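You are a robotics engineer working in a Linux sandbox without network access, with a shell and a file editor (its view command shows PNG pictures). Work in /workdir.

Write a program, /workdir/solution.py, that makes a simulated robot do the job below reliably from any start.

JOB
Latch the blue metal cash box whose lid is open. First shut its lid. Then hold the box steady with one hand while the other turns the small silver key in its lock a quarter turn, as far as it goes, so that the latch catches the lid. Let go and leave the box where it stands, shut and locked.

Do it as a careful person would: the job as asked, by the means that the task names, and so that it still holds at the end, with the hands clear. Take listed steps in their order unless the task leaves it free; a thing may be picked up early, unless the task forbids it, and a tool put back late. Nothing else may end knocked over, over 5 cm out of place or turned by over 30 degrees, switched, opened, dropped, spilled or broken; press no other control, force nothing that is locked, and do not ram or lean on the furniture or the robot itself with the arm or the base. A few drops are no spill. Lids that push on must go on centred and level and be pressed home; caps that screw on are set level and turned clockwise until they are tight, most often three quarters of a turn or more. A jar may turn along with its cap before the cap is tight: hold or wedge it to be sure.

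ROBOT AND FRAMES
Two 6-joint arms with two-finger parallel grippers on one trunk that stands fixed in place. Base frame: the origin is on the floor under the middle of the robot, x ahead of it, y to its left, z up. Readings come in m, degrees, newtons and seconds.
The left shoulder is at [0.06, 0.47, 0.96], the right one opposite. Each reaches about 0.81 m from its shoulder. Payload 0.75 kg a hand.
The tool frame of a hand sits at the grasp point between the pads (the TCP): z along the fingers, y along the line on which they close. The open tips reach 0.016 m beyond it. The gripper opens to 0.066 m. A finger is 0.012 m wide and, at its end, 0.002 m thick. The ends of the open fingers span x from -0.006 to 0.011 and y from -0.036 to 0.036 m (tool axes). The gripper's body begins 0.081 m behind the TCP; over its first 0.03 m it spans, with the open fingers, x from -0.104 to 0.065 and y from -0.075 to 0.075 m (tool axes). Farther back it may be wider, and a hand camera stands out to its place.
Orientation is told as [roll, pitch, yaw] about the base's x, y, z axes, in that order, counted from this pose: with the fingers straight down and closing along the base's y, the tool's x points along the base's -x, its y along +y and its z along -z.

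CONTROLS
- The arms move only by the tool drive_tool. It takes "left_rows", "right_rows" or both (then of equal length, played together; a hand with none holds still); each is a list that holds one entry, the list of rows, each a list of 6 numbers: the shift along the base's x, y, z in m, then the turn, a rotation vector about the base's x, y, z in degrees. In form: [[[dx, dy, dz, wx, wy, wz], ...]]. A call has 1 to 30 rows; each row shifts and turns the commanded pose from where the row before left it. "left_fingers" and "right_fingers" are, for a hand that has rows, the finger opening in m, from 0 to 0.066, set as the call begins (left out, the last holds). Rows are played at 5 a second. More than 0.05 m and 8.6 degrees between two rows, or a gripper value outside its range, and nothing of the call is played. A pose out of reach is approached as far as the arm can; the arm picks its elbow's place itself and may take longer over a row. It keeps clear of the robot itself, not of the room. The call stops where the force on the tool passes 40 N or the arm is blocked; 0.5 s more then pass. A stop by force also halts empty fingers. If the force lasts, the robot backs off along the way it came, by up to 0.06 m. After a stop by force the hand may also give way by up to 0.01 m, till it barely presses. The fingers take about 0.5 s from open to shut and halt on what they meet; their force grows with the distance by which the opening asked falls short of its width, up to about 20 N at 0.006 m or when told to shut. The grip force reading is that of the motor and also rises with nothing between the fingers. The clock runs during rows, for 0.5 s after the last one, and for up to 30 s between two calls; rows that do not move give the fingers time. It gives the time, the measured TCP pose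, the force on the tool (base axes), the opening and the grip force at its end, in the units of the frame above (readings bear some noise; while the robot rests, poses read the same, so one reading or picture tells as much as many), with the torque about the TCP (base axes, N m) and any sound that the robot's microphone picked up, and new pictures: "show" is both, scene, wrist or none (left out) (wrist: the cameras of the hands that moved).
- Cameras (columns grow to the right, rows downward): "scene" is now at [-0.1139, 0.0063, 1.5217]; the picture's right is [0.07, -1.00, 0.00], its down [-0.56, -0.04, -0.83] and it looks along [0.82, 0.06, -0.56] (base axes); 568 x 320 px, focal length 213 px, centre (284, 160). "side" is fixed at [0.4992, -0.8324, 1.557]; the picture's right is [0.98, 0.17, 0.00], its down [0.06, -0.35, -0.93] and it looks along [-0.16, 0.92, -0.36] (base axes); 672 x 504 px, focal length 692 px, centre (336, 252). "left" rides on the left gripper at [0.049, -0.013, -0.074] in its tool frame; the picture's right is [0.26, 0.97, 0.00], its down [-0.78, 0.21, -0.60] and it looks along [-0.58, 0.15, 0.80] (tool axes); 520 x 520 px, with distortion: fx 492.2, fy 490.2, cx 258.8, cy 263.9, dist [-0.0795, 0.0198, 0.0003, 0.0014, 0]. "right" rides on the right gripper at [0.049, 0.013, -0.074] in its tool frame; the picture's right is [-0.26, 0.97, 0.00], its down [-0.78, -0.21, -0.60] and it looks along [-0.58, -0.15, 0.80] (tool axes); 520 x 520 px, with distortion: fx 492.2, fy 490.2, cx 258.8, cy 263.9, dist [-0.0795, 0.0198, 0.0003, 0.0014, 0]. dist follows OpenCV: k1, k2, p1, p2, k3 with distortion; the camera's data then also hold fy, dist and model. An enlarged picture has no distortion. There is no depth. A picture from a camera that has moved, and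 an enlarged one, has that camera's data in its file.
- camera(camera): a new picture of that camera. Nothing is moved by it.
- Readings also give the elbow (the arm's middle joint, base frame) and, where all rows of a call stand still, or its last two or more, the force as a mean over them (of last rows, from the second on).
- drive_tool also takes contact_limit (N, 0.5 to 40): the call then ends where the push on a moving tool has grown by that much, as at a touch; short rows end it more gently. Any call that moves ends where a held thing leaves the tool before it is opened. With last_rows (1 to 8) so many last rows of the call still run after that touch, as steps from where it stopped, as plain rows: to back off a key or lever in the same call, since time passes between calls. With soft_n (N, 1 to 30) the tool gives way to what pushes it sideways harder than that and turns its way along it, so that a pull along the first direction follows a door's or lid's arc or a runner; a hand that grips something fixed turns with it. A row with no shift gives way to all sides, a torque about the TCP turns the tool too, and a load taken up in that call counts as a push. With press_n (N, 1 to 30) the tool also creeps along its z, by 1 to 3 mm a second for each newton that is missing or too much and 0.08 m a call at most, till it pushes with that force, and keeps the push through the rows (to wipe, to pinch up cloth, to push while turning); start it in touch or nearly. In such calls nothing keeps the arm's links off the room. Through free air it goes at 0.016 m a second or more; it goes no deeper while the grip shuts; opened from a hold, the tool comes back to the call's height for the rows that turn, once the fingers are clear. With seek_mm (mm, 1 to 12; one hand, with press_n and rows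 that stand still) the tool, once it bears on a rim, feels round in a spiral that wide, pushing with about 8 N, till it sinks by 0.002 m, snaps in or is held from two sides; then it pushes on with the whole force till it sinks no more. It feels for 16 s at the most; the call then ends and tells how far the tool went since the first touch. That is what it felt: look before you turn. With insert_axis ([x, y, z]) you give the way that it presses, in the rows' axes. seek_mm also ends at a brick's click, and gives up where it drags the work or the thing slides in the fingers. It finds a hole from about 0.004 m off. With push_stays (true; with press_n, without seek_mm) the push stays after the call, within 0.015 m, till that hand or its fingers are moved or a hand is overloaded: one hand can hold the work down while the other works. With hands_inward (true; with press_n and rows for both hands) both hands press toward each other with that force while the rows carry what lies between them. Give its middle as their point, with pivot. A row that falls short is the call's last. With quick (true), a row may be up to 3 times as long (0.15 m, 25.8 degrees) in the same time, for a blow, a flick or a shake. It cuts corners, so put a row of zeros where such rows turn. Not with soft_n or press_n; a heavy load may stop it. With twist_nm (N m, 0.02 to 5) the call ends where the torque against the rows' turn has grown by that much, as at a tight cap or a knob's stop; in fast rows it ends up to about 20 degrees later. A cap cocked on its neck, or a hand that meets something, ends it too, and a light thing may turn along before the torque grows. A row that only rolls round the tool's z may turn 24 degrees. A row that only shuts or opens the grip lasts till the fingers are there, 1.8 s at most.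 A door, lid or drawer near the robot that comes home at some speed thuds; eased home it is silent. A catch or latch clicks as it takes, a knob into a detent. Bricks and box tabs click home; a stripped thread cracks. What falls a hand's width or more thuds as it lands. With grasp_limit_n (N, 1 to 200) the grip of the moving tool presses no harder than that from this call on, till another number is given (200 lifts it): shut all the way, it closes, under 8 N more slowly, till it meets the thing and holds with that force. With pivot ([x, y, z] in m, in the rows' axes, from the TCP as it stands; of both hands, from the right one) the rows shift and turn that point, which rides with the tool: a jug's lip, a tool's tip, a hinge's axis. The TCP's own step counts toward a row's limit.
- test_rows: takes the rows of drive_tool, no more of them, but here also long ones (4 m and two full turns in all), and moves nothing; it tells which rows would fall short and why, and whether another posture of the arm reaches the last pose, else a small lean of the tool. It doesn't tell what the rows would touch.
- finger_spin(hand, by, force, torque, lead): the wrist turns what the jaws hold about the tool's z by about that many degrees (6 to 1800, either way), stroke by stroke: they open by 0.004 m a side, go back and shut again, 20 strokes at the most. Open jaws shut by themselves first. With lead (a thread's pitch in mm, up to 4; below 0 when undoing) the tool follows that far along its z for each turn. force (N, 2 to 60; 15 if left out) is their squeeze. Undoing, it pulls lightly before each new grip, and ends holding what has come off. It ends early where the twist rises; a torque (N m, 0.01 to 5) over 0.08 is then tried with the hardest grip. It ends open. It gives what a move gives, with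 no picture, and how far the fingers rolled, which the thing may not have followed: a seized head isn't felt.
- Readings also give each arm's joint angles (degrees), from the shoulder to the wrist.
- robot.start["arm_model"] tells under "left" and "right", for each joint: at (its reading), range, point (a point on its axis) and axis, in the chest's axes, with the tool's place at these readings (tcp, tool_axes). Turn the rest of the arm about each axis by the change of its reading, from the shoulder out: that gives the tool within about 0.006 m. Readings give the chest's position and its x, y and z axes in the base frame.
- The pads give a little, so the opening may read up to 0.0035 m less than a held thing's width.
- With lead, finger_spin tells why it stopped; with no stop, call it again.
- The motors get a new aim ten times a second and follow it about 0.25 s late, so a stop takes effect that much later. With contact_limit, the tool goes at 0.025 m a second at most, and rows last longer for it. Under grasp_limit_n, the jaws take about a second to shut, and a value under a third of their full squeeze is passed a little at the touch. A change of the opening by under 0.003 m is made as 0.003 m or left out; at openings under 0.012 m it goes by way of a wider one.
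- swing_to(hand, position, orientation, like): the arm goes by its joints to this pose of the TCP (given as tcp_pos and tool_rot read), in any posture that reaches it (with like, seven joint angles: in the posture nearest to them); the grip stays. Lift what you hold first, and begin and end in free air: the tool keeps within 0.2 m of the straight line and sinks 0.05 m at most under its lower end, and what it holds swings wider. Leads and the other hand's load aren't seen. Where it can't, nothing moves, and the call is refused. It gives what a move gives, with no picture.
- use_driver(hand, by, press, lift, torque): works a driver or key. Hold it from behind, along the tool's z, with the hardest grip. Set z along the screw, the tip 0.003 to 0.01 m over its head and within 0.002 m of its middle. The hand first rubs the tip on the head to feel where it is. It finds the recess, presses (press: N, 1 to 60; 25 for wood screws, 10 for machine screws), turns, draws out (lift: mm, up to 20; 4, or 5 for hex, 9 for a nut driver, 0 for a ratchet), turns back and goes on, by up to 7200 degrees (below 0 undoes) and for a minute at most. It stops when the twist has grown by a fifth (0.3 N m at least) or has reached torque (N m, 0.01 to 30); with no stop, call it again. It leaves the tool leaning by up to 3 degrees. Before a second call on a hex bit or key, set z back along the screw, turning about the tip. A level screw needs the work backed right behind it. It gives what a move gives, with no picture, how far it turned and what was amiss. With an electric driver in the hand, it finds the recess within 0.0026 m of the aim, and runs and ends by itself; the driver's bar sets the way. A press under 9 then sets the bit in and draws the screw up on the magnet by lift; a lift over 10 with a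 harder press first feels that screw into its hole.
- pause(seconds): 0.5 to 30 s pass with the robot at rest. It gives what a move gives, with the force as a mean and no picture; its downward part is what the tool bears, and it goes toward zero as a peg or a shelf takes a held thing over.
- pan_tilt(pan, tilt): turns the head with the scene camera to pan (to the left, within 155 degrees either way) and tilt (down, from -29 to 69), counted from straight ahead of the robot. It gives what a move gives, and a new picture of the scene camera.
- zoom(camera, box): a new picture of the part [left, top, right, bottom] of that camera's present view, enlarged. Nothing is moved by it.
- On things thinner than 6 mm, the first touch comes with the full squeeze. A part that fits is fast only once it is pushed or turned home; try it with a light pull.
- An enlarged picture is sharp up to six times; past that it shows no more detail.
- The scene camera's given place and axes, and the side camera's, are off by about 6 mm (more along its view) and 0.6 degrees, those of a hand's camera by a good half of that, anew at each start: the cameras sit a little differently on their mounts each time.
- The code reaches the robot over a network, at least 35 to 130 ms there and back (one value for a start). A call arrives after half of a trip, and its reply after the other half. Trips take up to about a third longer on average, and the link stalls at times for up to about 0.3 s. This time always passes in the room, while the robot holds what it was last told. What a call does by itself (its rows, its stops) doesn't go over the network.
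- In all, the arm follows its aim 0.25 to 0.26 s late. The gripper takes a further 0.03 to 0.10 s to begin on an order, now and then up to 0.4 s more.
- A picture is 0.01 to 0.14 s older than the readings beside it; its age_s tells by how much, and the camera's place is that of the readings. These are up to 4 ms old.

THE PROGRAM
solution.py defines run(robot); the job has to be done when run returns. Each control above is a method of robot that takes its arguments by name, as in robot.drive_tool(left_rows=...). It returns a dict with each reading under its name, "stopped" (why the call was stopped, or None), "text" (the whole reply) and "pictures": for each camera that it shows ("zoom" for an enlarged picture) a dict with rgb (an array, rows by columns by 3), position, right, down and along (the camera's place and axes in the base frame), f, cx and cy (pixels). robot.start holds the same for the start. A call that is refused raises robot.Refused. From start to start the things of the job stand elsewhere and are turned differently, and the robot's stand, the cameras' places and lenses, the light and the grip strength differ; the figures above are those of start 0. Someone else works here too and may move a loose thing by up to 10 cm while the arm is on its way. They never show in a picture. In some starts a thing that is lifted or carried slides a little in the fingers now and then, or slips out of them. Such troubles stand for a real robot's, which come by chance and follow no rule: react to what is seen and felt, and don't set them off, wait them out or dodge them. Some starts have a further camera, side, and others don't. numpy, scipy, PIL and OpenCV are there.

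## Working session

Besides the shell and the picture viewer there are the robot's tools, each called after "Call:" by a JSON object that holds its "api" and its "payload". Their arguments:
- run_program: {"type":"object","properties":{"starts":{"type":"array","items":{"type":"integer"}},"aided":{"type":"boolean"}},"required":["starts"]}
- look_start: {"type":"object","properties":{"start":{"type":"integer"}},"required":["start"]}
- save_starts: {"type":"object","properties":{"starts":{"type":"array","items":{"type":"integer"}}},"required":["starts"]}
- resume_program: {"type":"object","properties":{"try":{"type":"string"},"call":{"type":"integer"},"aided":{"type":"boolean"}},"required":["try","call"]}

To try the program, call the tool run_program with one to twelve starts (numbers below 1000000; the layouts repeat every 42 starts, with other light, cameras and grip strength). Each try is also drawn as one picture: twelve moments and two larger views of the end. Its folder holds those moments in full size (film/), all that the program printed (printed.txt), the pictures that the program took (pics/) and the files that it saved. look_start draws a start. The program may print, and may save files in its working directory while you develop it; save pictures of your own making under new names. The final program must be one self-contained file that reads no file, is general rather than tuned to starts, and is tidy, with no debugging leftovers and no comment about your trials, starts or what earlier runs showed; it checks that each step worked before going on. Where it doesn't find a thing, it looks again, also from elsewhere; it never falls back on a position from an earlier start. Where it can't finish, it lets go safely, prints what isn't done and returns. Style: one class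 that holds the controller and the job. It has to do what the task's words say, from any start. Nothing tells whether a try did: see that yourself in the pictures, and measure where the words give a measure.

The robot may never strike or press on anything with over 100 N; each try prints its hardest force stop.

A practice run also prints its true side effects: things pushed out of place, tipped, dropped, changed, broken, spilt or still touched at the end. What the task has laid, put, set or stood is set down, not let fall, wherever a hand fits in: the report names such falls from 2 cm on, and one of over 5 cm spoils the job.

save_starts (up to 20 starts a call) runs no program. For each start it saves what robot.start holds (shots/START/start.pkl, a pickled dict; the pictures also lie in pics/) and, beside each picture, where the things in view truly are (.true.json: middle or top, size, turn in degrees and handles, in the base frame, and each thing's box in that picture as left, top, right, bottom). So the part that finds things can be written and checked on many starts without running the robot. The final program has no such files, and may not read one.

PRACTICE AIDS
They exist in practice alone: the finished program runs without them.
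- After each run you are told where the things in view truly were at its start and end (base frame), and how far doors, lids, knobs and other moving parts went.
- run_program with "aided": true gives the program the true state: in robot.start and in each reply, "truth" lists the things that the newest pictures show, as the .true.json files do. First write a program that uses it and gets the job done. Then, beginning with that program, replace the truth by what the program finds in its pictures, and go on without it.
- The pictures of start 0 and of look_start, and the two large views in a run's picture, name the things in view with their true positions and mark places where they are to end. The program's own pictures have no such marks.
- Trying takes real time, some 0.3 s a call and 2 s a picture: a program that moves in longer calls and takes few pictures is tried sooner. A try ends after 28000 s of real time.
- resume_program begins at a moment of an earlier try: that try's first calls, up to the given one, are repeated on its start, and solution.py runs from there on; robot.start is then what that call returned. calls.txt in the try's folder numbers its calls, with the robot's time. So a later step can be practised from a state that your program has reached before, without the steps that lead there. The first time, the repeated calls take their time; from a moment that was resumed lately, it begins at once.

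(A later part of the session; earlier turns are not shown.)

```bash
cd /workdir/dev && wc -l *.py && cat vis.py
```

```text
   135 arm.py
   123 arm_old1.py
    36 base.py
   304 ctl.py
   288 ctl_old1.py
    19 dbg.py
    17 e1.py
    18 e2.py
    40 e3.py
    28 e4.py
    54 e5.py
    32 e5a.py
    13 e6.py
    13 e7.py
    19 fing0.py
    86 fing1.py
    36 grips.py
    68 hooks.py
   187 job.py
    30 kin.py
     7 ld.py
     4 lib.py
     8 mont.py
    20 off.py
    27 t1.py
    12 t10.py
    10 t11.py
    11 t12.py
    18 t2.py
    20 t3.py
     9 t4.py
    21 t5.py
    11 t6.py
     7 t7.py
    13 t8.py
    18 t9.py
   371 vis.py
  2133 total
"""Shuts the lid of the blue cash box, holds the box down with one hand and locks it with the other."""
import itertools
from types import SimpleNamespace

import cv2
import numpy as np
from scipy.spatial.transform import Rotation

X, Y, Z = np.eye(3)
HANDS = ("left", "right")

# ---------------------------------------------------------------- poses (4 x 4 matrices)


def unit(v):
    return np.asarray(v, float) / np.linalg.norm(v)


def turn(axis, degrees):
    return cv2.Rodrigues(unit(axis) * np.radians(degrees))[0]


def rotvec(rot):
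    return Rotation.from_matrix(rot).as_rotvec(degrees=True)


def pose(place=(0, 0, 0), rot=np.eye(3)):
    out = np.eye(4)
    out[:3, :3], out[:3, 3] = rot, place
    return out


def inv(a):
    return pose(-a[:3, :3].T @ a[:3, 3], a[:3, :3].T)


def carry(a, points):
    return np.asarray(points) @ a[:3, :3].T + a[:3, 3]


def axes(z, x):
    """The rotation with this z axis whose x axis is nearest to x."""
    z = unit(z)
    x = unit(x - z * np.dot(x, z))
    return np.column_stack([x, np.cross(z, x), z])


def gap(a, b):
    """The shift (m) and turn (degrees) that lead from pose a to pose b."""
    return np.r_[b[:3, 3] - a[:3, 3], rotvec(b[:3, :3] @ a[:3, :3].T)]


def stepped(a, step):
    return pose(a[:3, 3] + step[:3], cv2.Rodrigues(np.radians(step[3:6]))[0] @ a[:3, :3])


# ---------------------------------------------------------------- the shape of the cash box
# Box frame: origin in the middle of the rim, x from the lock to the hinge, y along the hinge, z up.
# Lid frame: origin on the hinge; key frame: origin on the face of the lock. Both lie as the box frame
# when the lid is shut and the key is unlocked (its bow level).

HALF_DEPTH, HALF_WIDTH, BODY_HEIGHT, LID_HEIGHT = 0.075, 0.105, 0.052, 0.024
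HINGE = np.array([0.077, 0, 0])
LOCK = np.array([-HALF_DEPTH, 0, -0.024])
BOW_END = 0.033
BENCH = -0.1  # the box stands on a ream of paper


def block(xs, ys, zs, radius=0.0):
    """Points on the edges of a block whose upright edges are rounded."""
    ring = []
    for k, (i, j) in enumerate(((1, 1), (0, 1), (0, 0), (1, 0))):
        centre = xs[i] + radius * (1 - 2 * i), ys[j] + radius * (1 - 2 * j)
        for a in np.radians(90 * k + np.linspace(0, 90, 5 if radius else 1)):
            ring.append(np.add(centre, radius * np.array([np.cos(a), np.sin(a)])))
    dense = [a + (b - a) * t for a, b in zip(ring, ring[1:] + ring[:1])
             for t in np.arange(0, 1, 0.02 / max(np.linalg.norm(b - a), 0.02))]
    return np.array([[*p, z] for p in dense for z in zs])


def disc(xs, radius):
    return np.array([[x, radius * np.cos(a), radius * np.sin(a)]
                     for x in xs for a in np.linspace(0, 2 * np.pi, 32, endpoint=False)])


SOLIDS = (
    ("body", block((-HALF_DEPTH, HALF_DEPTH), (-HALF_WIDTH, HALF_WIDTH), (-BODY_HEIGHT, 0), 0.005)),
    ("lid", block((-0.152, -0.002), (-HALF_WIDTH, HALF_WIDTH), (0, LID_HEIGHT), 0.002)),
    ("lid", block((-0.167, -0.152), (-0.084, -0.03), (0.005, 0.011))),
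    ("key", disc((-0.003, 0), 0.011)),
    ("key", block((-0.013, 0), (-0.004, 0.004), (-0.001, 0.001))),
    ("key", block((-BOW_END, -0.012), (-0.011, 0.011), (-0.002, 0.002))),
)


def part_poses(lid, key):
    """Where the parts lie in the box frame; lid and key in degrees from shut and from unlocked."""
    return {"body": pose(), "lid": pose(HINGE, turn(Y, lid)), "key": pose(LOCK, turn(X, key))}


# ---------------------------------------------------------------- the shape of the hand (tool frame)

DOWN = np.diag([-1.0, 1.0, -1.0])
TIP_Z, PAD_X = 0.0155, 0.004


def finger_edges(opening):
    """For each finger, the line of its outline: back of the finger, tip, inner edge."""
    line = np.array([[0.0172, 0.0196, -0.0245], [0.0091, 0.0024, TIP_Z], [0.0091, 0, TIP_Z],
                     [-0.0007, 0, TIP_Z], [-0.0204, 0.0055, -0.0395]]) + [0, opening / 2, 0]
    return [line * [1, side, 1] for side in (-1, 1)]


# ---------------------------------------------------------------- pictures


def make_view(picture):
    """An undistorted picture with its pinhole model and a map of how blue each pixel is."""
    rgb = np.ascontiguousarray(picture["rgb"])
    f = np.array([picture["f"], picture.get("fy", picture["f"])], float)
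    centre = np.array([picture["cx"], picture["cy"]], float)
    if picture.get("dist") is not None:
        lens = np.array([[f[0], 0, centre[0]], [0, f[1], centre[1]], [0, 0, 1]])
        rgb = cv2.undistort(rgb, lens, np.array(picture["dist"], float))
    rgb = cv2.GaussianBlur(rgb.astype(np.float32), (0, 0), 0.8)
    camera = pose(picture["position"], axes(picture["along"], np.array(picture["right"], float)))
    return SimpleNamespace(rgb=rgb, blue=np.log((rgb[..., 2] + 8) / (rgb[..., 1] + 8)), f=f, centre=centre - 0.5,
                           camera=camera, size=np.array(rgb.shape[1::-1]), hidden=np.zeros(rgb.shape[:2], np.uint8))


def pixels(view, points):
    """The pixels of points in the camera's frame."""
    return points[..., :2] / points[..., 2:] * view.f + view.centre


def sample(image, at, border=cv2.BORDER_REPLICATE, fill=0, mode=cv2.INTER_LINEAR):
    at = at.astype(np.float32)
    return cv2.remap(image, at[..., 0], at[..., 1], mode, borderMode=border, borderValue=fill)


def fill(image, polygon, value):
    cv2.fillConvexPoly(image, np.round(polygon * 8).astype(np.int32), value, shift=3)


def hide_fingers(view, mount, opening):
    """Marks the pixels that the hand's own fingers cover."""
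    for line, side in zip(finger_edges(opening), (-1, 1)):
        root = np.array([[x, side * (opening / 2 + y), -0.05] for x in (-0.024, 0.024) for y in (0, 0.035)])
        at = pixels(view, carry(inv(mount), np.vstack([line, root]))).astype(np.float32)
        fill(view.hidden, cv2.convexHull(at)[:, 0], 1)
    view.hidden = cv2.dilate(view.hidden, np.ones((9, 9), np.uint8))


def draw_box(view, box, lid, key):
    """The box as the camera would see it (box: its pose in the camera's frame): a picture with 1 for
    blue paint and 2 for the lock and key, and each solid's part, outline in pixels and outline in 3D."""
    parts = part_poses(lid, key)
    facing_lock = inv(box)[0, 3] < -HALF_DEPTH - 0.01
    labels = np.zeros(view.size[::-1], np.uint8)
    hulls = []
    for part, points in SOLIDS:
        seen = carry(box @ parts[part], points)
        ahead = seen[:, 2] > 0.015
        if ahead.sum() < 4 or (part == "key" and not facing_lock):
            continue
        at = pixels(view, seen[ahead])
        order = cv2.convexHull(at.astype(np.float32), returnPoints=False)[:, 0]
        fill(labels, at[order], 2 if part == "key" else 1)
        hulls.append((part, at[order], points[ahead][order], seen[ahead][order, 2]))
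    return labels, hulls


def box_outline(view, box, lid, key):
    """Points along the border of the blue paint: their part, place in that part, pixel and the normal
    that leads off the paint."""
    labels, hulls = draw_box(view, box, lid, key)
    names, places, spots, normals = [], [], [], []
    for part, at, points, depth in hulls:
        length = np.r_[0, np.cumsum(np.linalg.norm(np.roll(at, -1, 0) - at, axis=1))]
        along = np.arange(1, length[-1], 2.5 if part == "key" else 4.0)
        i = np.searchsorted(length, along) - 1
        j = (i + 1) % len(at)
        t = ((along - length[i]) / (length[i + 1] - length[i]))[:, None]
        spots.append(at[i] + t * (at[j] - at[i]))
        near, far = (1 - t) / depth[i, None], t / depth[j, None]
        places.append((near * points[i] + far * points[j]) / (near + far))
        normal = (at[j] - at[i])[:, ::-1] * [1, -1] / (length[i + 1] - length[i])[:, None]
        normals.append(-normal if part == "key" else normal)
        names += [part] * len(along)
    if not names:
        return None
    names, places, spots, normals = np.array(names), np.vstack(places), np.vstack(spots), np.vstack(normals)
    keep = ((spots > 5) & (spots < view.size - 6)).all(1)
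    if not keep.any():
        return None
    names, places, spots, normals = names[keep], places[keep], spots[keep], normals[keep]
    beside = spots[:, None] + normals[:, None] * np.array([-2.0, 2.0])[:, None]
    inner, outer = sample(labels, beside, mode=cv2.INTER_NEAREST).T
    covered = sample(view.hidden, beside, mode=cv2.INTER_NEAREST).any(1)
    keep = (inner == 1) & (outer == np.where(names == "key", 2, 0)) & ~covered
    return SimpleNamespace(part=names[keep], place=places[keep], at=spots[keep], normal=normals[keep])


def outline_pixels(view, outline, box, lid, key):
    """Where the points of an outline are seen when the box lies otherwise."""
    seen = np.empty_like(outline.place)
    for name, part in part_poses(lid, key).items():
        own = outline.part == name
        seen[own] = carry(box @ part, outline.place[own])
    return pixels(view, seen)


def paint_border(view, outline, reach):
    """How far along each normal the blue paint ends, and how clearly (0 where no border is seen)."""
    width = 3 if reach < 8 else 5
    steps = np.arange(-reach - width - 1, reach + width + 2.0)
    line = outline.at[:, None] + outline.normal[:, None] * steps[:, None]
    blue = sample(view.blue, line)
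    blind = sample(view.hidden, line, cv2.BORDER_CONSTANT, 1, cv2.INTER_NEAREST).astype(np.float32)
    kernel = np.r_[np.ones(width), 0, -np.ones(width)][None] / width
    drop = cv2.filter2D(blue, -1, kernel) * (cv2.filter2D(blind, -1, np.abs(kernel)) < 1e-3)
    drop[:, np.abs(steps) > reach] = 0
    best = (drop * np.exp(-0.5 * (steps / reach) ** 2)).argmax(1)
    rows = np.arange(len(best))
    clarity = np.clip((drop[rows, best] - 0.04) / 0.08, 0, 1)

    fine = steps[best, None] + np.arange(-3, 3.1, 0.5)
    colour = sample(view.rgb, outline.at[:, None] + outline.normal[:, None] * fine[..., None])
    change = colour[:, -1] - colour[:, 0]
    slope = np.maximum(np.einsum("nsc,nc->ns", np.diff(colour, axis=1), change), 1e-6) ** 2
    return ((fine[:, 1:] - 0.25) * slope).sum(1) / slope.sum(1), clarity


def fit_box(view, state, start, root, reaches):
    """Fits the outline of the box to the picture. state(x) gives the box's pose in the camera's frame,
    the lid's angle and the key's; x is expected near zero, with the covariance root @ root.T."""
    x = np.array(start, float)
    for reach in reaches:
        outline = box_outline(view, *state(x))
        if outline is None or len(outline.at) < 25:
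            return None
        offset, clarity = paint_border(view, outline, reach)
        moved = np.array([outline_pixels(view, outline, *state(x + 1e-3 * step)) for step in root.T])
        slopes = ((moved - outline.at) * outline.normal).sum(2).T / 1e-3
        move, scale = np.zeros(len(x)), max(reach / 4, 0.8)
        for _ in range(6):
            weight = clarity / (1 + ((offset - slopes @ move) / scale) ** 2) / (4 * scale) ** 2
            firmness = slopes.T @ (slopes * weight[:, None]) + np.eye(len(x))
            move = np.linalg.solve(firmness, slopes.T @ (weight * offset) - np.linalg.solve(root, x))
        x += root @ move
    agrees = (np.abs(offset - slopes @ move) < 2.0) & (clarity > 0.2)
    return SimpleNamespace(x=x, match=agrees.mean(), agrees=agrees, outline=outline,
                           covariance=root @ np.linalg.solve(firmness, root.T))


def likely_shifts(view, box, lid, key, reach, count):
    """The shifts in pixels that lay the drawn box's outline best on borders of blue paint."""
    small = 2
    size = (view.size + 2 * reach) // small
    wide = SimpleNamespace(f=view.f / small, centre=(view.centre + reach) / small, size=size,
                           hidden=np.zeros(size[::-1], np.uint8))
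    outline = box_outline(wide, box, lid, key)
    if outline is None or not len(outline.at):
        return []
    free = cv2.dilate(view.hidden, np.ones((7, 7), np.uint8)) == 0
    smooth = cv2.GaussianBlur(np.maximum(view.blue, np.percentile(view.blue, 30)), (0, 0), 4)
    across, down = (cv2.Sobel(smooth, cv2.CV_32F, *order) / 8 * free for order in ((1, 0), (0, 1)))
    steps = np.arange(-reach, reach + 1, 4.0)
    shifts = np.stack(np.meshgrid(steps, steps), -1).reshape(-1, 2)
    at = outline.at * small - reach + shifts[:, None]
    drop = -(sample(across, at, cv2.BORDER_CONSTANT) * outline.normal[:, 0]
             + sample(down, at, cv2.BORDER_CONSTANT) * outline.normal[:, 1])
    score = np.clip(drop, -0.008, 0.016).sum(1) * np.exp(-0.3 * (shifts ** 2).sum(1) / reach ** 2)
    found = []
    for _ in range(count):
        found.append(shifts[score.argmax()])
        score[np.linalg.norm(shifts - found[-1], axis=1) < 24] = -np.inf
    return found


def track_box(view, state, covariance, reach):
    """The best fit of the box within reach (pixels) of where state puts it; None if it is out of view."""
    root = np.linalg.cholesky(covariance)
    zero = np.zeros(len(root))
    outline = box_outline(view, *state(zero))
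    if outline is None or len(outline.at) < 25:
        return None
    rest = outline_pixels(view, outline, *state(zero))
    rates = np.stack([(outline_pixels(view, outline, *state(1e-3 * step)) - rest).mean(0) for step in root.T], 1) / 1e-3
    starts = [root @ np.linalg.pinv(rates) @ shift for shift in likely_shifts(view, *state(zero), reach, 3)]
    fits = [fit_box(view, state, start, root, (20, 16, 12, 8, 6, 4, 3, 3)) for start in starts]
    fits += [fit_box(view, state, zero, root, reaches) for reaches in ((30, 24, 16, 12, 8, 6, 4, 3), (8, 6, 4, 3, 3))]
    fits = [fit for fit in fits if fit]
    return max(fits, key=lambda fit: fit.match - 0.003 * np.sum(np.linalg.solve(root, fit.x) ** 2), default=None)


def box_guesses(view):
    """Rough (pose, lid angle) pairs for patches of blue paint that are shaped like the box, the best first."""
    smooth = cv2.GaussianBlur(view.blue, (0, 0), 1.5)
    top = np.percentile(smooth, 99.6)
    guesses = []
    for level in (top - 0.06, top - 0.11, top - 0.16):
        mask = cv2.morphologyEx((smooth > level).astype(np.uint8), cv2.MORPH_CLOSE, np.ones((3, 3), np.uint8))
        count, labels, stats, middles = cv2.connectedComponentsWithStats(mask)
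        for i in sorted(range(1, count), key=lambda i: -stats[i, 4])[:2]:
            if stats[i, 4] < 150:
                continue
            ray = view.camera[:3, :3] @ np.r_[(middles[i] - view.centre) / view.f, 1]
            for lid, yaw in itertools.product((105, 60, 0), range(-75, 76, 15)):
                box = pose(view.camera[:3, 3] + 0.8 * ray, turn(Z, yaw))
                for _ in range(3):
                    seen = inv(view.camera) @ box
                    drawn = (draw_box(view, seen, lid, 0)[0] > 0).astype(np.uint8)
                    sums = cv2.moments(drawn)
                    if sums["m00"] < 20:
                        break
                    shift = (middles[i] - np.array([sums["m10"], sums["m01"]]) / sums["m00"]) / view.f
                    place = (seen[:3, 3] + np.r_[shift, 0] * seen[2, 3]) * np.sqrt(sums["m00"] / stats[i, 4])
                    box[:3, 3] = carry(view.camera, place)
                both = np.count_nonzero(drawn & (labels == i))
                if 0.3 < seen[2, 3] < 1.6:
                    guesses.append((both / (sums["m00"] + stats[i, 4] - both), box, lid))
    return [guess[1:] for guess in sorted(guesses, key=lambda guess: -guess[0])[:8]]


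def place_box(view, box, lid, key, reach):
    """Fits the upright box near this pose in a picture from the head camera."""
    def state(x):
        return inv(view.camera) @ stepped(box, x[:6]), lid + x[6], key

    fit = track_box(view, state, np.diag([0.03, 0.03, 0.03, 0.5, 0.5, 8, 8]) ** 2, reach)
    if fit:
        fit.box, fit.lid = stepped(box, fit.x[:6] * [1, 1, 1, 0, 0, 1]), lid + fit.x[6]
    return fit


def finger_points(opening):
    """Points on the outline of the fingers, and the outline's direction at each."""
    points, directions = [], []
    for line in finger_edges(opening):
        for i, count in ((0, 30), (2, 12), (3, 40)):
            points += [line[i] + t * (line[i + 1] - line[i]) for t in (np.arange(count) + 1) / (count + 1)]
            directions += [line[i + 1] - line[i]] * count
    return np.array(points), np.array(directions)


def fit_mount(view, mount, opening):
    """Corrects the hand camera's pose in the tool frame by where it sees the fingers. Gives the pose
    and the share of the fingers' outline that was found."""
    points, directions = finger_points(opening)
    points, directions = carry(inv(mount), points), directions @ mount[:3, :3]
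    tangent = pixels(view, points + 1e-3 * directions) - pixels(view, points)
    normal = tangent[:, ::-1] * [1, -1] / np.linalg.norm(tangent, axis=1, keepdims=True)
    tone = np.sqrt(view.rgb + 4)
    across, down = (cv2.Sobel(tone, cv2.CV_32F, *order) / 8 for order in ((1, 0), (0, 1)))

    def strength(at):
        change = (sample(across, at, cv2.BORDER_CONSTANT) * normal[:, :1]
                  + sample(down, at, cv2.BORDER_CONSTANT) * normal[:, 1:])
        return np.linalg.norm(change, axis=-1)

    shift = np.zeros(3)
    for span, count in (((0.009, 0.009, 0.012), (37, 37, 17)), ((0.0006, 0.0006, 0.0015), (9, 9, 11))):
        grid = shift + np.array(list(itertools.product(*map(np.linspace, np.negative(span), span, count))))
        scores = [np.minimum(strength(pixels(view, points - chunk[:, None])), 0.4 if span[0] > 0.001 else 0.8).sum(1)
                  for chunk in np.array_split(grid, 20)]
        shift = grid[np.concatenate(scores).argmax()]
    at = pixels(view, points - shift)
    inside = ((at > 3) & (at < view.size - 4)).all(1)
    found = np.max([strength((at + normal * s)[None])[0] for s in (-1, 0, 1)], axis=0) > 0.15
    return mount @ pose(shift), found[inside].mean()
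```

```bash
cd /workdir/dev && cat arm.py grips.py ctl.py
```

```text
# ---------------------------------------------------------------- the arms

JOINTS = [0, 1, 3, 4, 5, 6]  # the third reading belongs to no joint
STEP_SCALE = np.array([1, 1, 1, 0.0035, 0.0035, 0.0035])  # metres that a shift or a degree counts for


def make_arm(model, chest):
    rot = np.array(model["tool_axes"], float)
    tool = pose(model["tcp"], axes(rot[2], rot[0]))
    axis = np.array(model["axis"], float)[JOINTS] @ chest[:3, :3].T
    axis /= np.linalg.norm(axis, axis=1, keepdims=True)
    return SimpleNamespace(home=np.array(model["at"], float)[JOINTS], limits=np.array(model["range"], float)[JOINTS],
                           point=carry(chest, np.array(model["point"], float)[JOINTS]), axis=axis,
                           cross=np.cross(np.eye(3), axis[:, None]), tool=chest @ tool)


def corrected(arm, offsets, shift):
    """The arm whose joints stand this much beyond their readings and which is shifted as a whole."""
    return SimpleNamespace(**{**vars(arm), "home": arm.home - offsets, "point": arm.point + shift,
                              "tool": pose(shift) @ arm.tool})


def forward(arm, joints):
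    """The tool's pose at these joint angles, with a point on each joint's axis and that axis."""
    angle = np.radians(joints - arm.home)[:, None, None]
    turns = np.eye(3) + np.sin(angle) * arm.cross + (1 - np.cos(angle)) * arm.cross @ arm.cross
    rot, shift, points, spins = np.eye(3), np.zeros(3), [], []
    for own, point, axis in zip(turns, arm.point, arm.axis):
        points.append(rot @ point + shift)
        spins.append(rot @ axis)
        rot = rot @ own
        shift = points[-1] - rot @ point
    return pose(shift, rot) @ arm.tool, np.array(points), np.array(spins)


def rates(arm, joints):
    """The tool's shift (m) and turn (degrees) for a degree of each joint."""
    tool, points, spins = forward(arm, joints)
    return np.vstack([np.radians(np.cross(spins, tool[:3, 3] - points)).T, spins.T])


def joint_step(arm, joints, step):
    """The change of the joints that moves the tool by a small step."""
    scaled = rates(arm, joints) * STEP_SCALE[:, None]
    return np.linalg.solve(scaled.T @ scaled + 2e-9 * np.eye(6), scaled.T @ (step * STEP_SCALE))


def solve(arm, target, seed):
    """Joint angles for a pose of the tool, found from the seed on; None if it is out of reach."""
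    joints = np.array(seed, float)
    for _ in range(30):
        error = gap(forward(arm, joints)[0], target)
        if np.linalg.norm(error * STEP_SCALE) < 2e-5:
            return joints
        step = joint_step(arm, joints, error)
        joints += step * min(1, 30 / np.abs(step).max())
        joints[2] = np.clip(joints[2], 3, 177)
    return None


def folded(joints):
    """By how many degrees the hand is bent back farther than the forearm leaves room for."""
    return np.abs(joints[..., 4]) - np.interp(np.abs(joints[..., 3]), [40, 95], [116, 92])


def within(arm, joints, margin):
    return bool((np.minimum(joints - arm.limits[:, 0], arm.limits[:, 1] - joints) > margin).all() and folded(joints) < 0)


def postures(arm, target, margin=8):
    """Every posture within the joints' ranges that gives this pose."""
    wrist = carry(target, carry(inv(arm.tool), arm.point[4])) - arm.point[1]
    span = np.linalg.norm(arm.point[2] - arm.point[1]) + np.linalg.norm(arm.point[4] - arm.point[2])
    if np.linalg.norm(wrist) > span:
        return []
    bearing = np.degrees(np.arctan2(wrist[1], wrist[0])) * arm.axis[0, 2]
    joints = solve(arm, target, [bearing, 20, 90, 40, 60, 0])
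    if joints is None:
        return []
    both = joints, joints * [1, 1, 1, 1, -1, 1] + [0, 0, 0, 180, 0, 180]
    return [q for q in ((q + 180) % 360 - 180 for q in both) if within(arm, q, margin)]


def follow(arm, poses, joints):
    """The postures along a chain of poses, from this posture on; None where the arm cannot keep to it."""
    chain = []
    for target in poses:
        joints = solve(arm, target, joints)
        if joints is None or not within(arm, joints, 6) or abs(joints[4]) < 10:
            return None
        chain.append(joints)
    return np.array(chain)


def strain(arm, chain):
    """Grows as a chain of postures nears a stretched arm, a straight or folded wrist or a joint's end."""
    room = np.minimum(chain - arm.limits[:, 0], arm.limits[:, 1] - chain).min(0)
    return (np.maximum(25 - room, 0).sum() + max(50 - chain[:, 2].min(), 0)
            + max(30 - np.abs(chain[:, 4]).min(), 0) + 3 * max(folded(chain).max() + 8, 0))


def between(a, b, shift=0.02, degrees=6):
    """Poses on the straight way from a to b, in steps of at most this size."""
    step = gap(a, b)
    count = int(max(np.linalg.norm(step[:3]) / shift, np.linalg.norm(step[3:]) / degrees)) + 1
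    return [stepped(a, step * (i + 1) / count) for i in range(count)]


HAND_BALLS = np.array(
    [[PAD_X, side * y, z, r] for y, z, r in
     ((0.036, 0.008, 0.009), (0.045, -0.025, 0.02), (0.052, -0.06, 0.025), (0.055, -0.096, 0.025)) for side in (-1, 1)]
    + [[0, 0, -0.096, 0.03], [0.048, 0, -0.08, 0.025], [-0.075, 0, -0.112, 0.035], [0, 0, -0.15, 0.04]])
ON_HAND, BEHIND_FINGERS = slice(0, len(HAND_BALLS)), slice(6, None)
ON_FOREARM = slice(len(HAND_BALLS), len(HAND_BALLS) + 5)
FAR_AWAY = np.array([[0, 0, 9.0, 0]])


def arm_balls(arm, joints):
    """Balls (x, y, z, radius) that enclose the hand with open fingers, the forearm and the upper arm."""
    tool, points, _ = forward(arm, joints)
    links = [[*(points[a] + t * (points[b] - points[a])), 0.04]
             for a, b in ((4, 2), (2, 1)) for t in (0, 0.2, 0.4, 0.6, 0.8)]
    return np.vstack([np.column_stack([carry(tool, HAND_BALLS[:, :3]), HAND_BALLS[:, 3]]), links])


def ball_gap(a, b):
    return (np.linalg.norm(a[:, None, :3] - b[:, :3], axis=2) - a[:, None, 3] - b[:, 3]).min()


def block_gap(balls, frame, low, high):
    """The least distance of the balls from a block that spans from low to high in this frame."""
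    at = carry(inv(frame), balls[:, :3])
    return (np.linalg.norm(at - np.clip(at, low, high), axis=1) - balls[:, 3]).min()


# ---------------------------------------------------------------- the hand at the box (box frame)

WIDE, ROUND_LID, ROUND_KEY = 0.066, 0.042, 0.03  # finger openings
HOLD_SPOTS = ((-0.012, 0.045), (-0.028, 0.06), (-0.042, 0.072))  # on the lid, ever nearer to its corner


def lid_grip(style, angle, depth=0.016, opening=ROUND_LID, slack=0.0):
    """The tool with a finger on each face of the lid, reaching depth in from its side, the inner finger
    slack away from it. As the lid comes down the fingers dip, so that it can slide off the inner one."""
    side, first_dip, slant = style
    dip = np.interp(angle, [20, 70, 100], [30, max(first_dip, 0), first_dip])
    rot = turn(Z, side * slant) @ turn(X, side * dip) @ axes(-side * Y, -X)
    depth += opening * max(-np.sin(np.radians(dip)), 0)
    tip = np.array([-0.128, side * (HALF_WIDTH - depth), min(-depth * np.tan(np.radians(dip)), 0.02) - slack])
    return part_poses(angle, 0)["lid"] @ pose(tip - rot @ [PAD_X, -np.sign(rot[2, 1]) * opening / 2, TIP_Z], rot)


def before_lid(style, angle, depth):
    """The tool with the lid's side midway between the wide open fingers."""
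    return lid_grip(style, angle, depth, WIDE, (WIDE - LID_HEIGHT) / 2)


def hold_grip(style, height=0.0):
    """The tool with its fingertips at this height over the shut lid."""
    side, spot, heading, pitch, roll = style
    rot = axes(turn(Z, -side * heading) @ turn(Y, pitch) @ X, -Z) @ turn(Z, roll)
    return pose([spot[0], side * spot[1], LID_HEIGHT + height] - rot @ [PAD_X, 0, TIP_Z], rot)


def key_grip(angle, back=0.0, up=0.0):
    """The tool with the bow of the key flat between its pads, or this far before it. It slopes down a
    little, to keep the gripper's body off the bench."""
    rot = axes(turn(Y, 8) @ X, -Y) @ turn(Z, angle)
    return pose(LOCK + [-0.023, 0, up] - rot @ [0.002, 0, 0.004 + back], rot)


# ---------------------------------------------------------------- the controller and the job

# The least lead (degrees) by which a joint's aim has to run ahead before friction lets it go down or up.
BREAKAWAY = np.array([[-0.08, -1.25, -0.5, -0.1, -0.1, -0.05], [0.08, -0.2, 0.0, 0.1, 0.1, 0.05]])
# What is unknown of a hand's true pose: an offset of each joint, and a further shift and turn.
HAND_DOUBT = np.diag([1.0, 1.0, 1.0, 2.5, 2.0, 2.5, 0.012, 0.012, 0.012, 0.8, 0.8, 0.8]) ** 2
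HAND_DRIFT = np.diag([0.0] * 6 + [0.005] * 3 + [0.8] * 3) ** 2


class Failed(Exception):
    """A step did not work."""


class CashBoxJob:
    def __init__(self, robot):
        self.robot = robot
        self.now, self.last = dict(robot.start), robot.start
        chest = pose(self.now["chest position"], np.array(self.now["chest axes"], float).T)
        self.model = {h: make_arm(self.now["arm_model"][h], chest) for h in HANDS}
        self.arm = dict(self.model)
        self.home = {h: self.joints(h) for h in HANDS}
        self.way_out = {h: [] for h in HANDS}
        self.aim = {h: self.read_pose(h) for h in HANDS}
        self.error = {h: np.zeros(12) for h in HANDS}
        self.doubt = {h: HAND_DOUBT.copy() for h in HANDS}
        self.looked_from = {h: self.joints(h) for h in HANDS}
        self.mount, self.mount_match = {}, {}
        for h in HANDS:
            view = make_view(self.now["pictures"][h])
            self.mount[h], self.mount_match[h] = fit_mount(view, inv(self.read_pose(h)) @ view.camera, self.opening(h))
        self.head = make_view(self.now["pictures"]["scene"])
        self.box, self.lid, self.key = None, 0.0, 0.0
        self.random = np.random.default_rng(0)

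    # ------------------------------------------------------------ readings

    def call(self, control, **arguments):
        reply = getattr(self.robot, control)(**arguments)
        self.now.update(reply)
        if "clock" in reply:
            self.last = reply
        return reply

    def joints(self, hand):
        return np.array(self.now[hand + "_joint angles"], float)[JOINTS]

    def opening(self, hand):
        return self.now[hand + "_gripper_width"]

    def read_pose(self, hand):
        rot = Rotation.from_euler("xyz", self.now[hand + "_tool_rot"], degrees=True).as_matrix()
        return pose(self.now[hand + "_tcp_pos"], rot @ DOWN)

    def correction(self, hand, joints):
        """The matrix that turns a hand's errors into the step from its pose as read to its true pose."""
        return np.hstack([rates(self.model[hand], joints), np.eye(6)])

    def tool(self, hand):
        """The hand's true pose, as far as its pictures have shown it."""
        return stepped(self.read_pose(hand), self.correction(hand, self.joints(hand)) @ self.error[hand])

    def as_read(self, hand, target, joints):
        """What the readings say when the hand, near this posture, truly is at the target."""
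        return stepped(target, -self.correction(hand, joints) @ self.error[hand])

    # ------------------------------------------------------------ looking

    def hide_arms(self, view, hands, box):
        """Marks the pixels in which these arms may cover a box at this pose."""
        for hand in hands:
            balls = arm_balls(self.arm[hand], self.joints(hand))
            seen = carry(inv(view.camera), balls[:, :3])
            nearer = np.linalg.norm(seen, axis=1) < np.linalg.norm(box[:3, 3] - view.camera[:3, 3]) + 0.1
            for centre, radius in zip(seen[nearer], balls[nearer, 3]):
                if centre[2] > 0.08:
                    at = tuple(int(v) for v in pixels(view, centre))
                    cv2.circle(view.hidden, at, int(view.f[0] * (radius + 0.012) / centre[2]), 1, -1)

    def zoom_on(self, point, radius):
        """An enlarged picture from the head camera of all within radius of the point; None if it is out of view."""
        seen = carry(inv(self.head.camera), point)
        at, half = pixels(self.head, seen), self.head.f[0] * radius / seen[2]
        if seen[2] < 0.1 or (at < 0.6 * half).any() or (at > self.head.size - 0.6 * half).any():
            return None
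        frame = np.clip([at - half, at + half], 0, self.head.size).astype(int)
        return make_view(self.call("zoom", camera="scene", box=frame.ravel().tolist())["pictures"]["zoom"])

    def turn_head(self, pan, tilt):
        reply = self.call("pan_tilt", pan=float(pan), tilt=float(np.clip(tilt, -29, 69)))
        self.head = make_view(reply["pictures"]["scene"])

    def inspect(self, box, lid):
        """The fit of a box near this pose in an enlarged picture from the head camera; None if there is none."""
        view = self.zoom_on(carry(box, [0.02, 0, 0.04]), 0.19)
        if view is None:
            way = box[:3, 3] - self.head.camera[:3, 3]
            self.turn_head(*np.degrees([np.arctan2(way[1], way[0]), -np.arcsin(unit(way)[2])]))
            view = self.zoom_on(carry(box, [0.02, 0, 0.04]), 0.19)
        if view is None:
            return None
        self.hide_arms(view, HANDS, box)
        fit = place_box(view, box, lid, self.key, 40)
        self.note("place", view, fit)
        return fit if fit and fit.match > 0.6 and fit.agrees.sum() > 80 else None

    def search(self):
        """The fit of the box anywhere in the head camera's present view; None if it is not seen."""
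        self.head = make_view(self.call("camera", camera="scene")["pictures"]["scene"])
        rough = filter(None, [place_box(self.head, box, lid, self.key, 12) for box, lid in box_guesses(self.head)])
        fits = (self.inspect(fit.box, fit.lid) for fit in sorted(rough, key=lambda fit: -fit.match)[:3])
        return next(filter(None, fits), None)

    def find_box(self):
        """Finds the box and its lid with the head camera, turning the head where they are not seen."""
        for direction in (None, (0, 40), (35, 40), (-35, 40), (0, 20), (0, 60), (70, 35), (-70, 35)):
            if direction:
                self.turn_head(*direction)
            fit = self.search()
            if fit:
                self.box, self.lid = fit.box, fit.lid
                for hand in HANDS:
                    self.doubt[hand] = self.doubt[hand] + 2 * HAND_DRIFT
                return
        raise Failed("the cash box is not to be seen")

    def watch_box(self):
        """Checks with the head camera that nobody has moved the box."""
        fit = self.inspect(self.box, self.lid) or self.search()
        if fit and np.linalg.norm(gap(self.box, fit.box) * STEP_SCALE) > 0.025:
            self.box, self.lid = fit.box, fit.lid
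            raise Failed("the box has been moved")

    def look(self, hand, lid_doubt=1.0, key_doubt=1.0, reach=120):
        """Takes a picture with the hand's camera and learns from the box in it where the hand truly is, and
        how the lid and the key stand. Gives the fit, or None if the picture does not agree with the box."""
        view = make_view(self.call("camera", camera=hand)["pictures"][hand])
        if self.mount_match[hand] < 0.9 and self.opening(hand) > 0.025:
            mount, match = fit_mount(view, self.mount[hand], self.opening(hand))
            if match > self.mount_match[hand]:
                self.mount[hand], self.mount_match[hand] = mount, match
        view.camera = self.tool(hand) @ self.mount[hand]
        hide_fingers(view, self.mount[hand], self.opening(hand))
        self.hide_arms(view, [other for other in HANDS if other != hand], self.box)
        joints, read = self.joints(hand), self.read_pose(hand)
        correction = self.correction(hand, joints)
        doubt = np.diag([0.0] * 12 + [lid_doubt ** 2, key_doubt ** 2])
        moved = np.linalg.norm(joints - self.looked_from[hand])
        doubt[:12, :12] = self.doubt[hand] + HAND_DRIFT * min(0.08 + moved / 50, 1)

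        def state(x):
            camera = stepped(read, correction @ (self.error[hand] + x[:12])) @ self.mount[hand]
            return inv(camera) @ self.box, self.lid + x[12], self.key + x[13]

        fit = track_box(view, state, doubt, reach)
        self.note("look " + hand, view, fit)
        if fit is None or fit.match < 0.6:
            return None
        self.error[hand] = self.error[hand] + fit.x[:12]
        self.doubt[hand], self.looked_from[hand] = fit.covariance[:12, :12], joints
        self.arm[hand] = corrected(self.model[hand], self.error[hand][:6], self.error[hand][6:9])
        self.lid, self.key = self.lid + fit.x[12], self.key + fit.x[13]
        return fit

    def note(self, what, view, fit):
        pass

    # ------------------------------------------------------------ moving

    def play(self, hand, aims, fingers=None, rest=0, **options):
        """Sends the hand's aim through these poses. Gives the reason if the move was stopped."""
        rows, last = [], self.aim[hand]
        for aim in aims:
            for part in between(last, aim, 0.045, 8):
                rows.append(gap(last, part).tolist())
                last = part
        rows += [[0.0] * 6] * rest
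        if fingers is not None:
            options[hand + "_fingers"] = fingers
        for first in range(0, len(rows), 30):
            stopped = self.call("drive_tool", **{hand + "_rows": [rows[first:first + 30]]}, **options)["stopped"]
            if stopped:
                self.aim[hand] = self.read_pose(hand)
                return stopped
        self.aim[hand] = last
        return None

    def lead(self, hand, targets, **options):
        """Moves the hand through these true poses, with its aim led ahead against sag and friction."""
        arm, joints, read = self.model[hand], self.joints(hand), self.read_pose(hand)
        lead = joint_step(arm, joints, gap(read, self.aim[hand]))
        aims = []
        for target in targets:
            wanted = self.as_read(hand, target, joints)
            step = joint_step(arm, joints, gap(read, wanted))
            lead = np.where(step < -0.1, np.minimum(lead, BREAKAWAY[0]), lead)
            lead = np.where(step > 0.1, np.maximum(lead, BREAKAWAY[1]), lead)
            joints, read = joints + step, wanted
            aims.append(stepped(wanted, rates(arm, joints) @ lead))
        stopped = self.play(hand, aims, **options)
        if stopped:
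            raise Failed(f"the {hand} hand was stopped: {stopped}")

    def move(self, hand, target, speed=0.1, **options):
        """Moves the hand straight to a true pose (speed in m a second)."""
        self.lead(hand, between(self.tool(hand), target, speed / 5), **options)

    def settle(self, hand, target, shift=0.0015, speed=0.1, **options):
        """Moves the hand to a true pose and corrects it until it rests there."""
        for _ in range(8):
            self.move(hand, target, speed, rest=1, **options)
            left = gap(self.tool(hand), target)
            if np.linalg.norm(left[:3]) < shift and np.linalg.norm(left[3:]) < 500 * shift:
                return
        if np.linalg.norm(left[:3]) > 3 * shift:
            raise Failed(f"the {hand} hand does not get to its place")

    def set_fingers(self, hand, opening):
        self.play(hand, [], fingers=opening, rest=3)

    def clearance(self, hand, joints, others, lid=None, parts=slice(None)):
        """How far this posture keeps from the box, the bench, what stands behind it and the robot itself."""
        whole = arm_balls(self.arm[hand], joints)
        balls = whole[parts]
        in_box = carry(inv(self.box), balls[:, :3])
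        lid = self.box @ part_poses(self.lid if lid is None else lid, 0)["lid"]
        return min(
            block_gap(balls, self.box, (LOCK[0] - BOW_END, -HALF_WIDTH, -1), (HINGE[0], HALF_WIDTH, 0)),
            block_gap(balls, lid, (-0.165, -HALF_WIDTH, 0), (0, HALF_WIDTH, LID_HEIGHT)),
            block_gap(balls, self.box, (-0.09, -0.16, -1), (0.14, 0.16, -BODY_HEIGHT)),
            block_gap(balls, pose(), (-1, -0.15, 0), (-0.06, 0.15, 2)),
            (in_box[:, 2] - balls[:, 3])[:-3].min() - BENCH,
            0.33 - (in_box[:, 0] + balls[:, 3]).max(),
            ball_gap(whole[ON_HAND][:-1], whole[ON_FOREARM][1:]) + 0.05,
            ball_gap(balls, others))

    def other_balls(self, hand):
        other = HANDS[hand == "left"]
        return arm_balls(self.arm[other], self.joints(other))

    def routes(self, hand, goal):
        """Free ways by the joints from the present posture to the goal, the short ones first."""
        arm, start, others = self.arm[hand], self.joints(hand), self.other_balls(hand)
        ends = [self.clearance(hand, q, others) - 0.004 for q in (start, goal)]

        def free(a, b):
            for t in self.random.permutation(np.linspace(0, 1, int(np.abs(b - a).max() / 5) + 2)):
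                q = a + t * (b - a)
                need = min(0.045, *(room + 0.001 * np.abs(q - end).max() for room, end in zip(ends, (start, goal))))
                if not within(arm, q, 2) or self.clearance(hand, q, others) < need:
                    return False
            return True

        if free(start, goal):
            yield [goal]
        for spread in np.linspace(5, 40, 300):
            lift = np.array([0, -1, -0.3, 0, 0, 0]) * spread
            noise = self.random.normal(size=(2, 6)) * spread * [0.4, 0.3, 0.4, 0.7, 0.7, 0.7]
            for stops in ([(start + goal) / 2 + lift + noise[0]], [start + lift + noise[0] / 2, goal + lift + noise[1] / 2]):
                if all(free(a, b) for a, b in zip([start] + stops, stops + [goal])):
                    yield stops + [goal]

    def swing(self, hand, goal):
        """Takes the arm straight by its joints to a posture, in short swings."""
        start = self.joints(hand)
        count = int(np.abs(goal - start).max() / 50) + 1
        for i in range(count):
            joints = start + (goal - start) * (i + 1) / count
            tool = forward(self.model[hand], joints)[0]
            stopped = self.call("swing_to", hand=hand, position=tool[:3, 3].tolist(), like=np.insert(joints, 2, 0).tolist(),
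                                orientation=Rotation.from_matrix(tool[:3, :3] @ DOWN).as_euler("xyz", degrees=True).tolist())["stopped"]
            self.aim[hand] = self.read_pose(hand) if stopped else tool
            if stopped:
                raise Failed(f"the {hand} arm was stopped: {stopped}")

    def travel(self, hand, goal):
        """Takes the arm through free air to a posture. Tells whether there was a way."""
        for attempt in range(5):
            route = next(itertools.islice(self.routes(hand, goal), attempt, None), None)
            if route is None:
                break
            try:
                for joints in route:
                    self.swing(hand, joints)
                return True
            except self.robot.Refused:
                continue
        return False

    def viewpoints(self, hand, near):
        """Postures close to this one from which the hand's camera sees the whole box, the closest first."""
        arm, others = self.arm[hand], self.other_balls(hand)
        camera = forward(arm, near)[0] @ self.mount[hand]
        middle = carry(self.box, [0.02, 0, 0.03] if self.lid > 45 else [-0.02, 0, -0.015])
        bearing = np.arctan2(*(camera[:3, 3] - middle)[1::-1])
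        found = []
        for swing, height, distance in itertools.product((0, -20, 20, -45, 45), (15, 30, 45, 60), (0.27, 0.33)):
            way = -turn(Z, np.degrees(bearing) + swing) @ turn(Y, -height) @ X
            looking = pose(middle - distance * way, axes(way, camera[:3, 0]) @ turn(X, -8))
            joints = solve(arm, looking @ inv(self.mount[hand]), near)
            if joints is not None and within(arm, joints, 8) and self.clearance(hand, joints, others) > 0.04:
                found.append(joints)
        return sorted(found, key=lambda joints: np.linalg.norm((joints - near) * [1, 1, 1, 1, 1, 0.5]))
```

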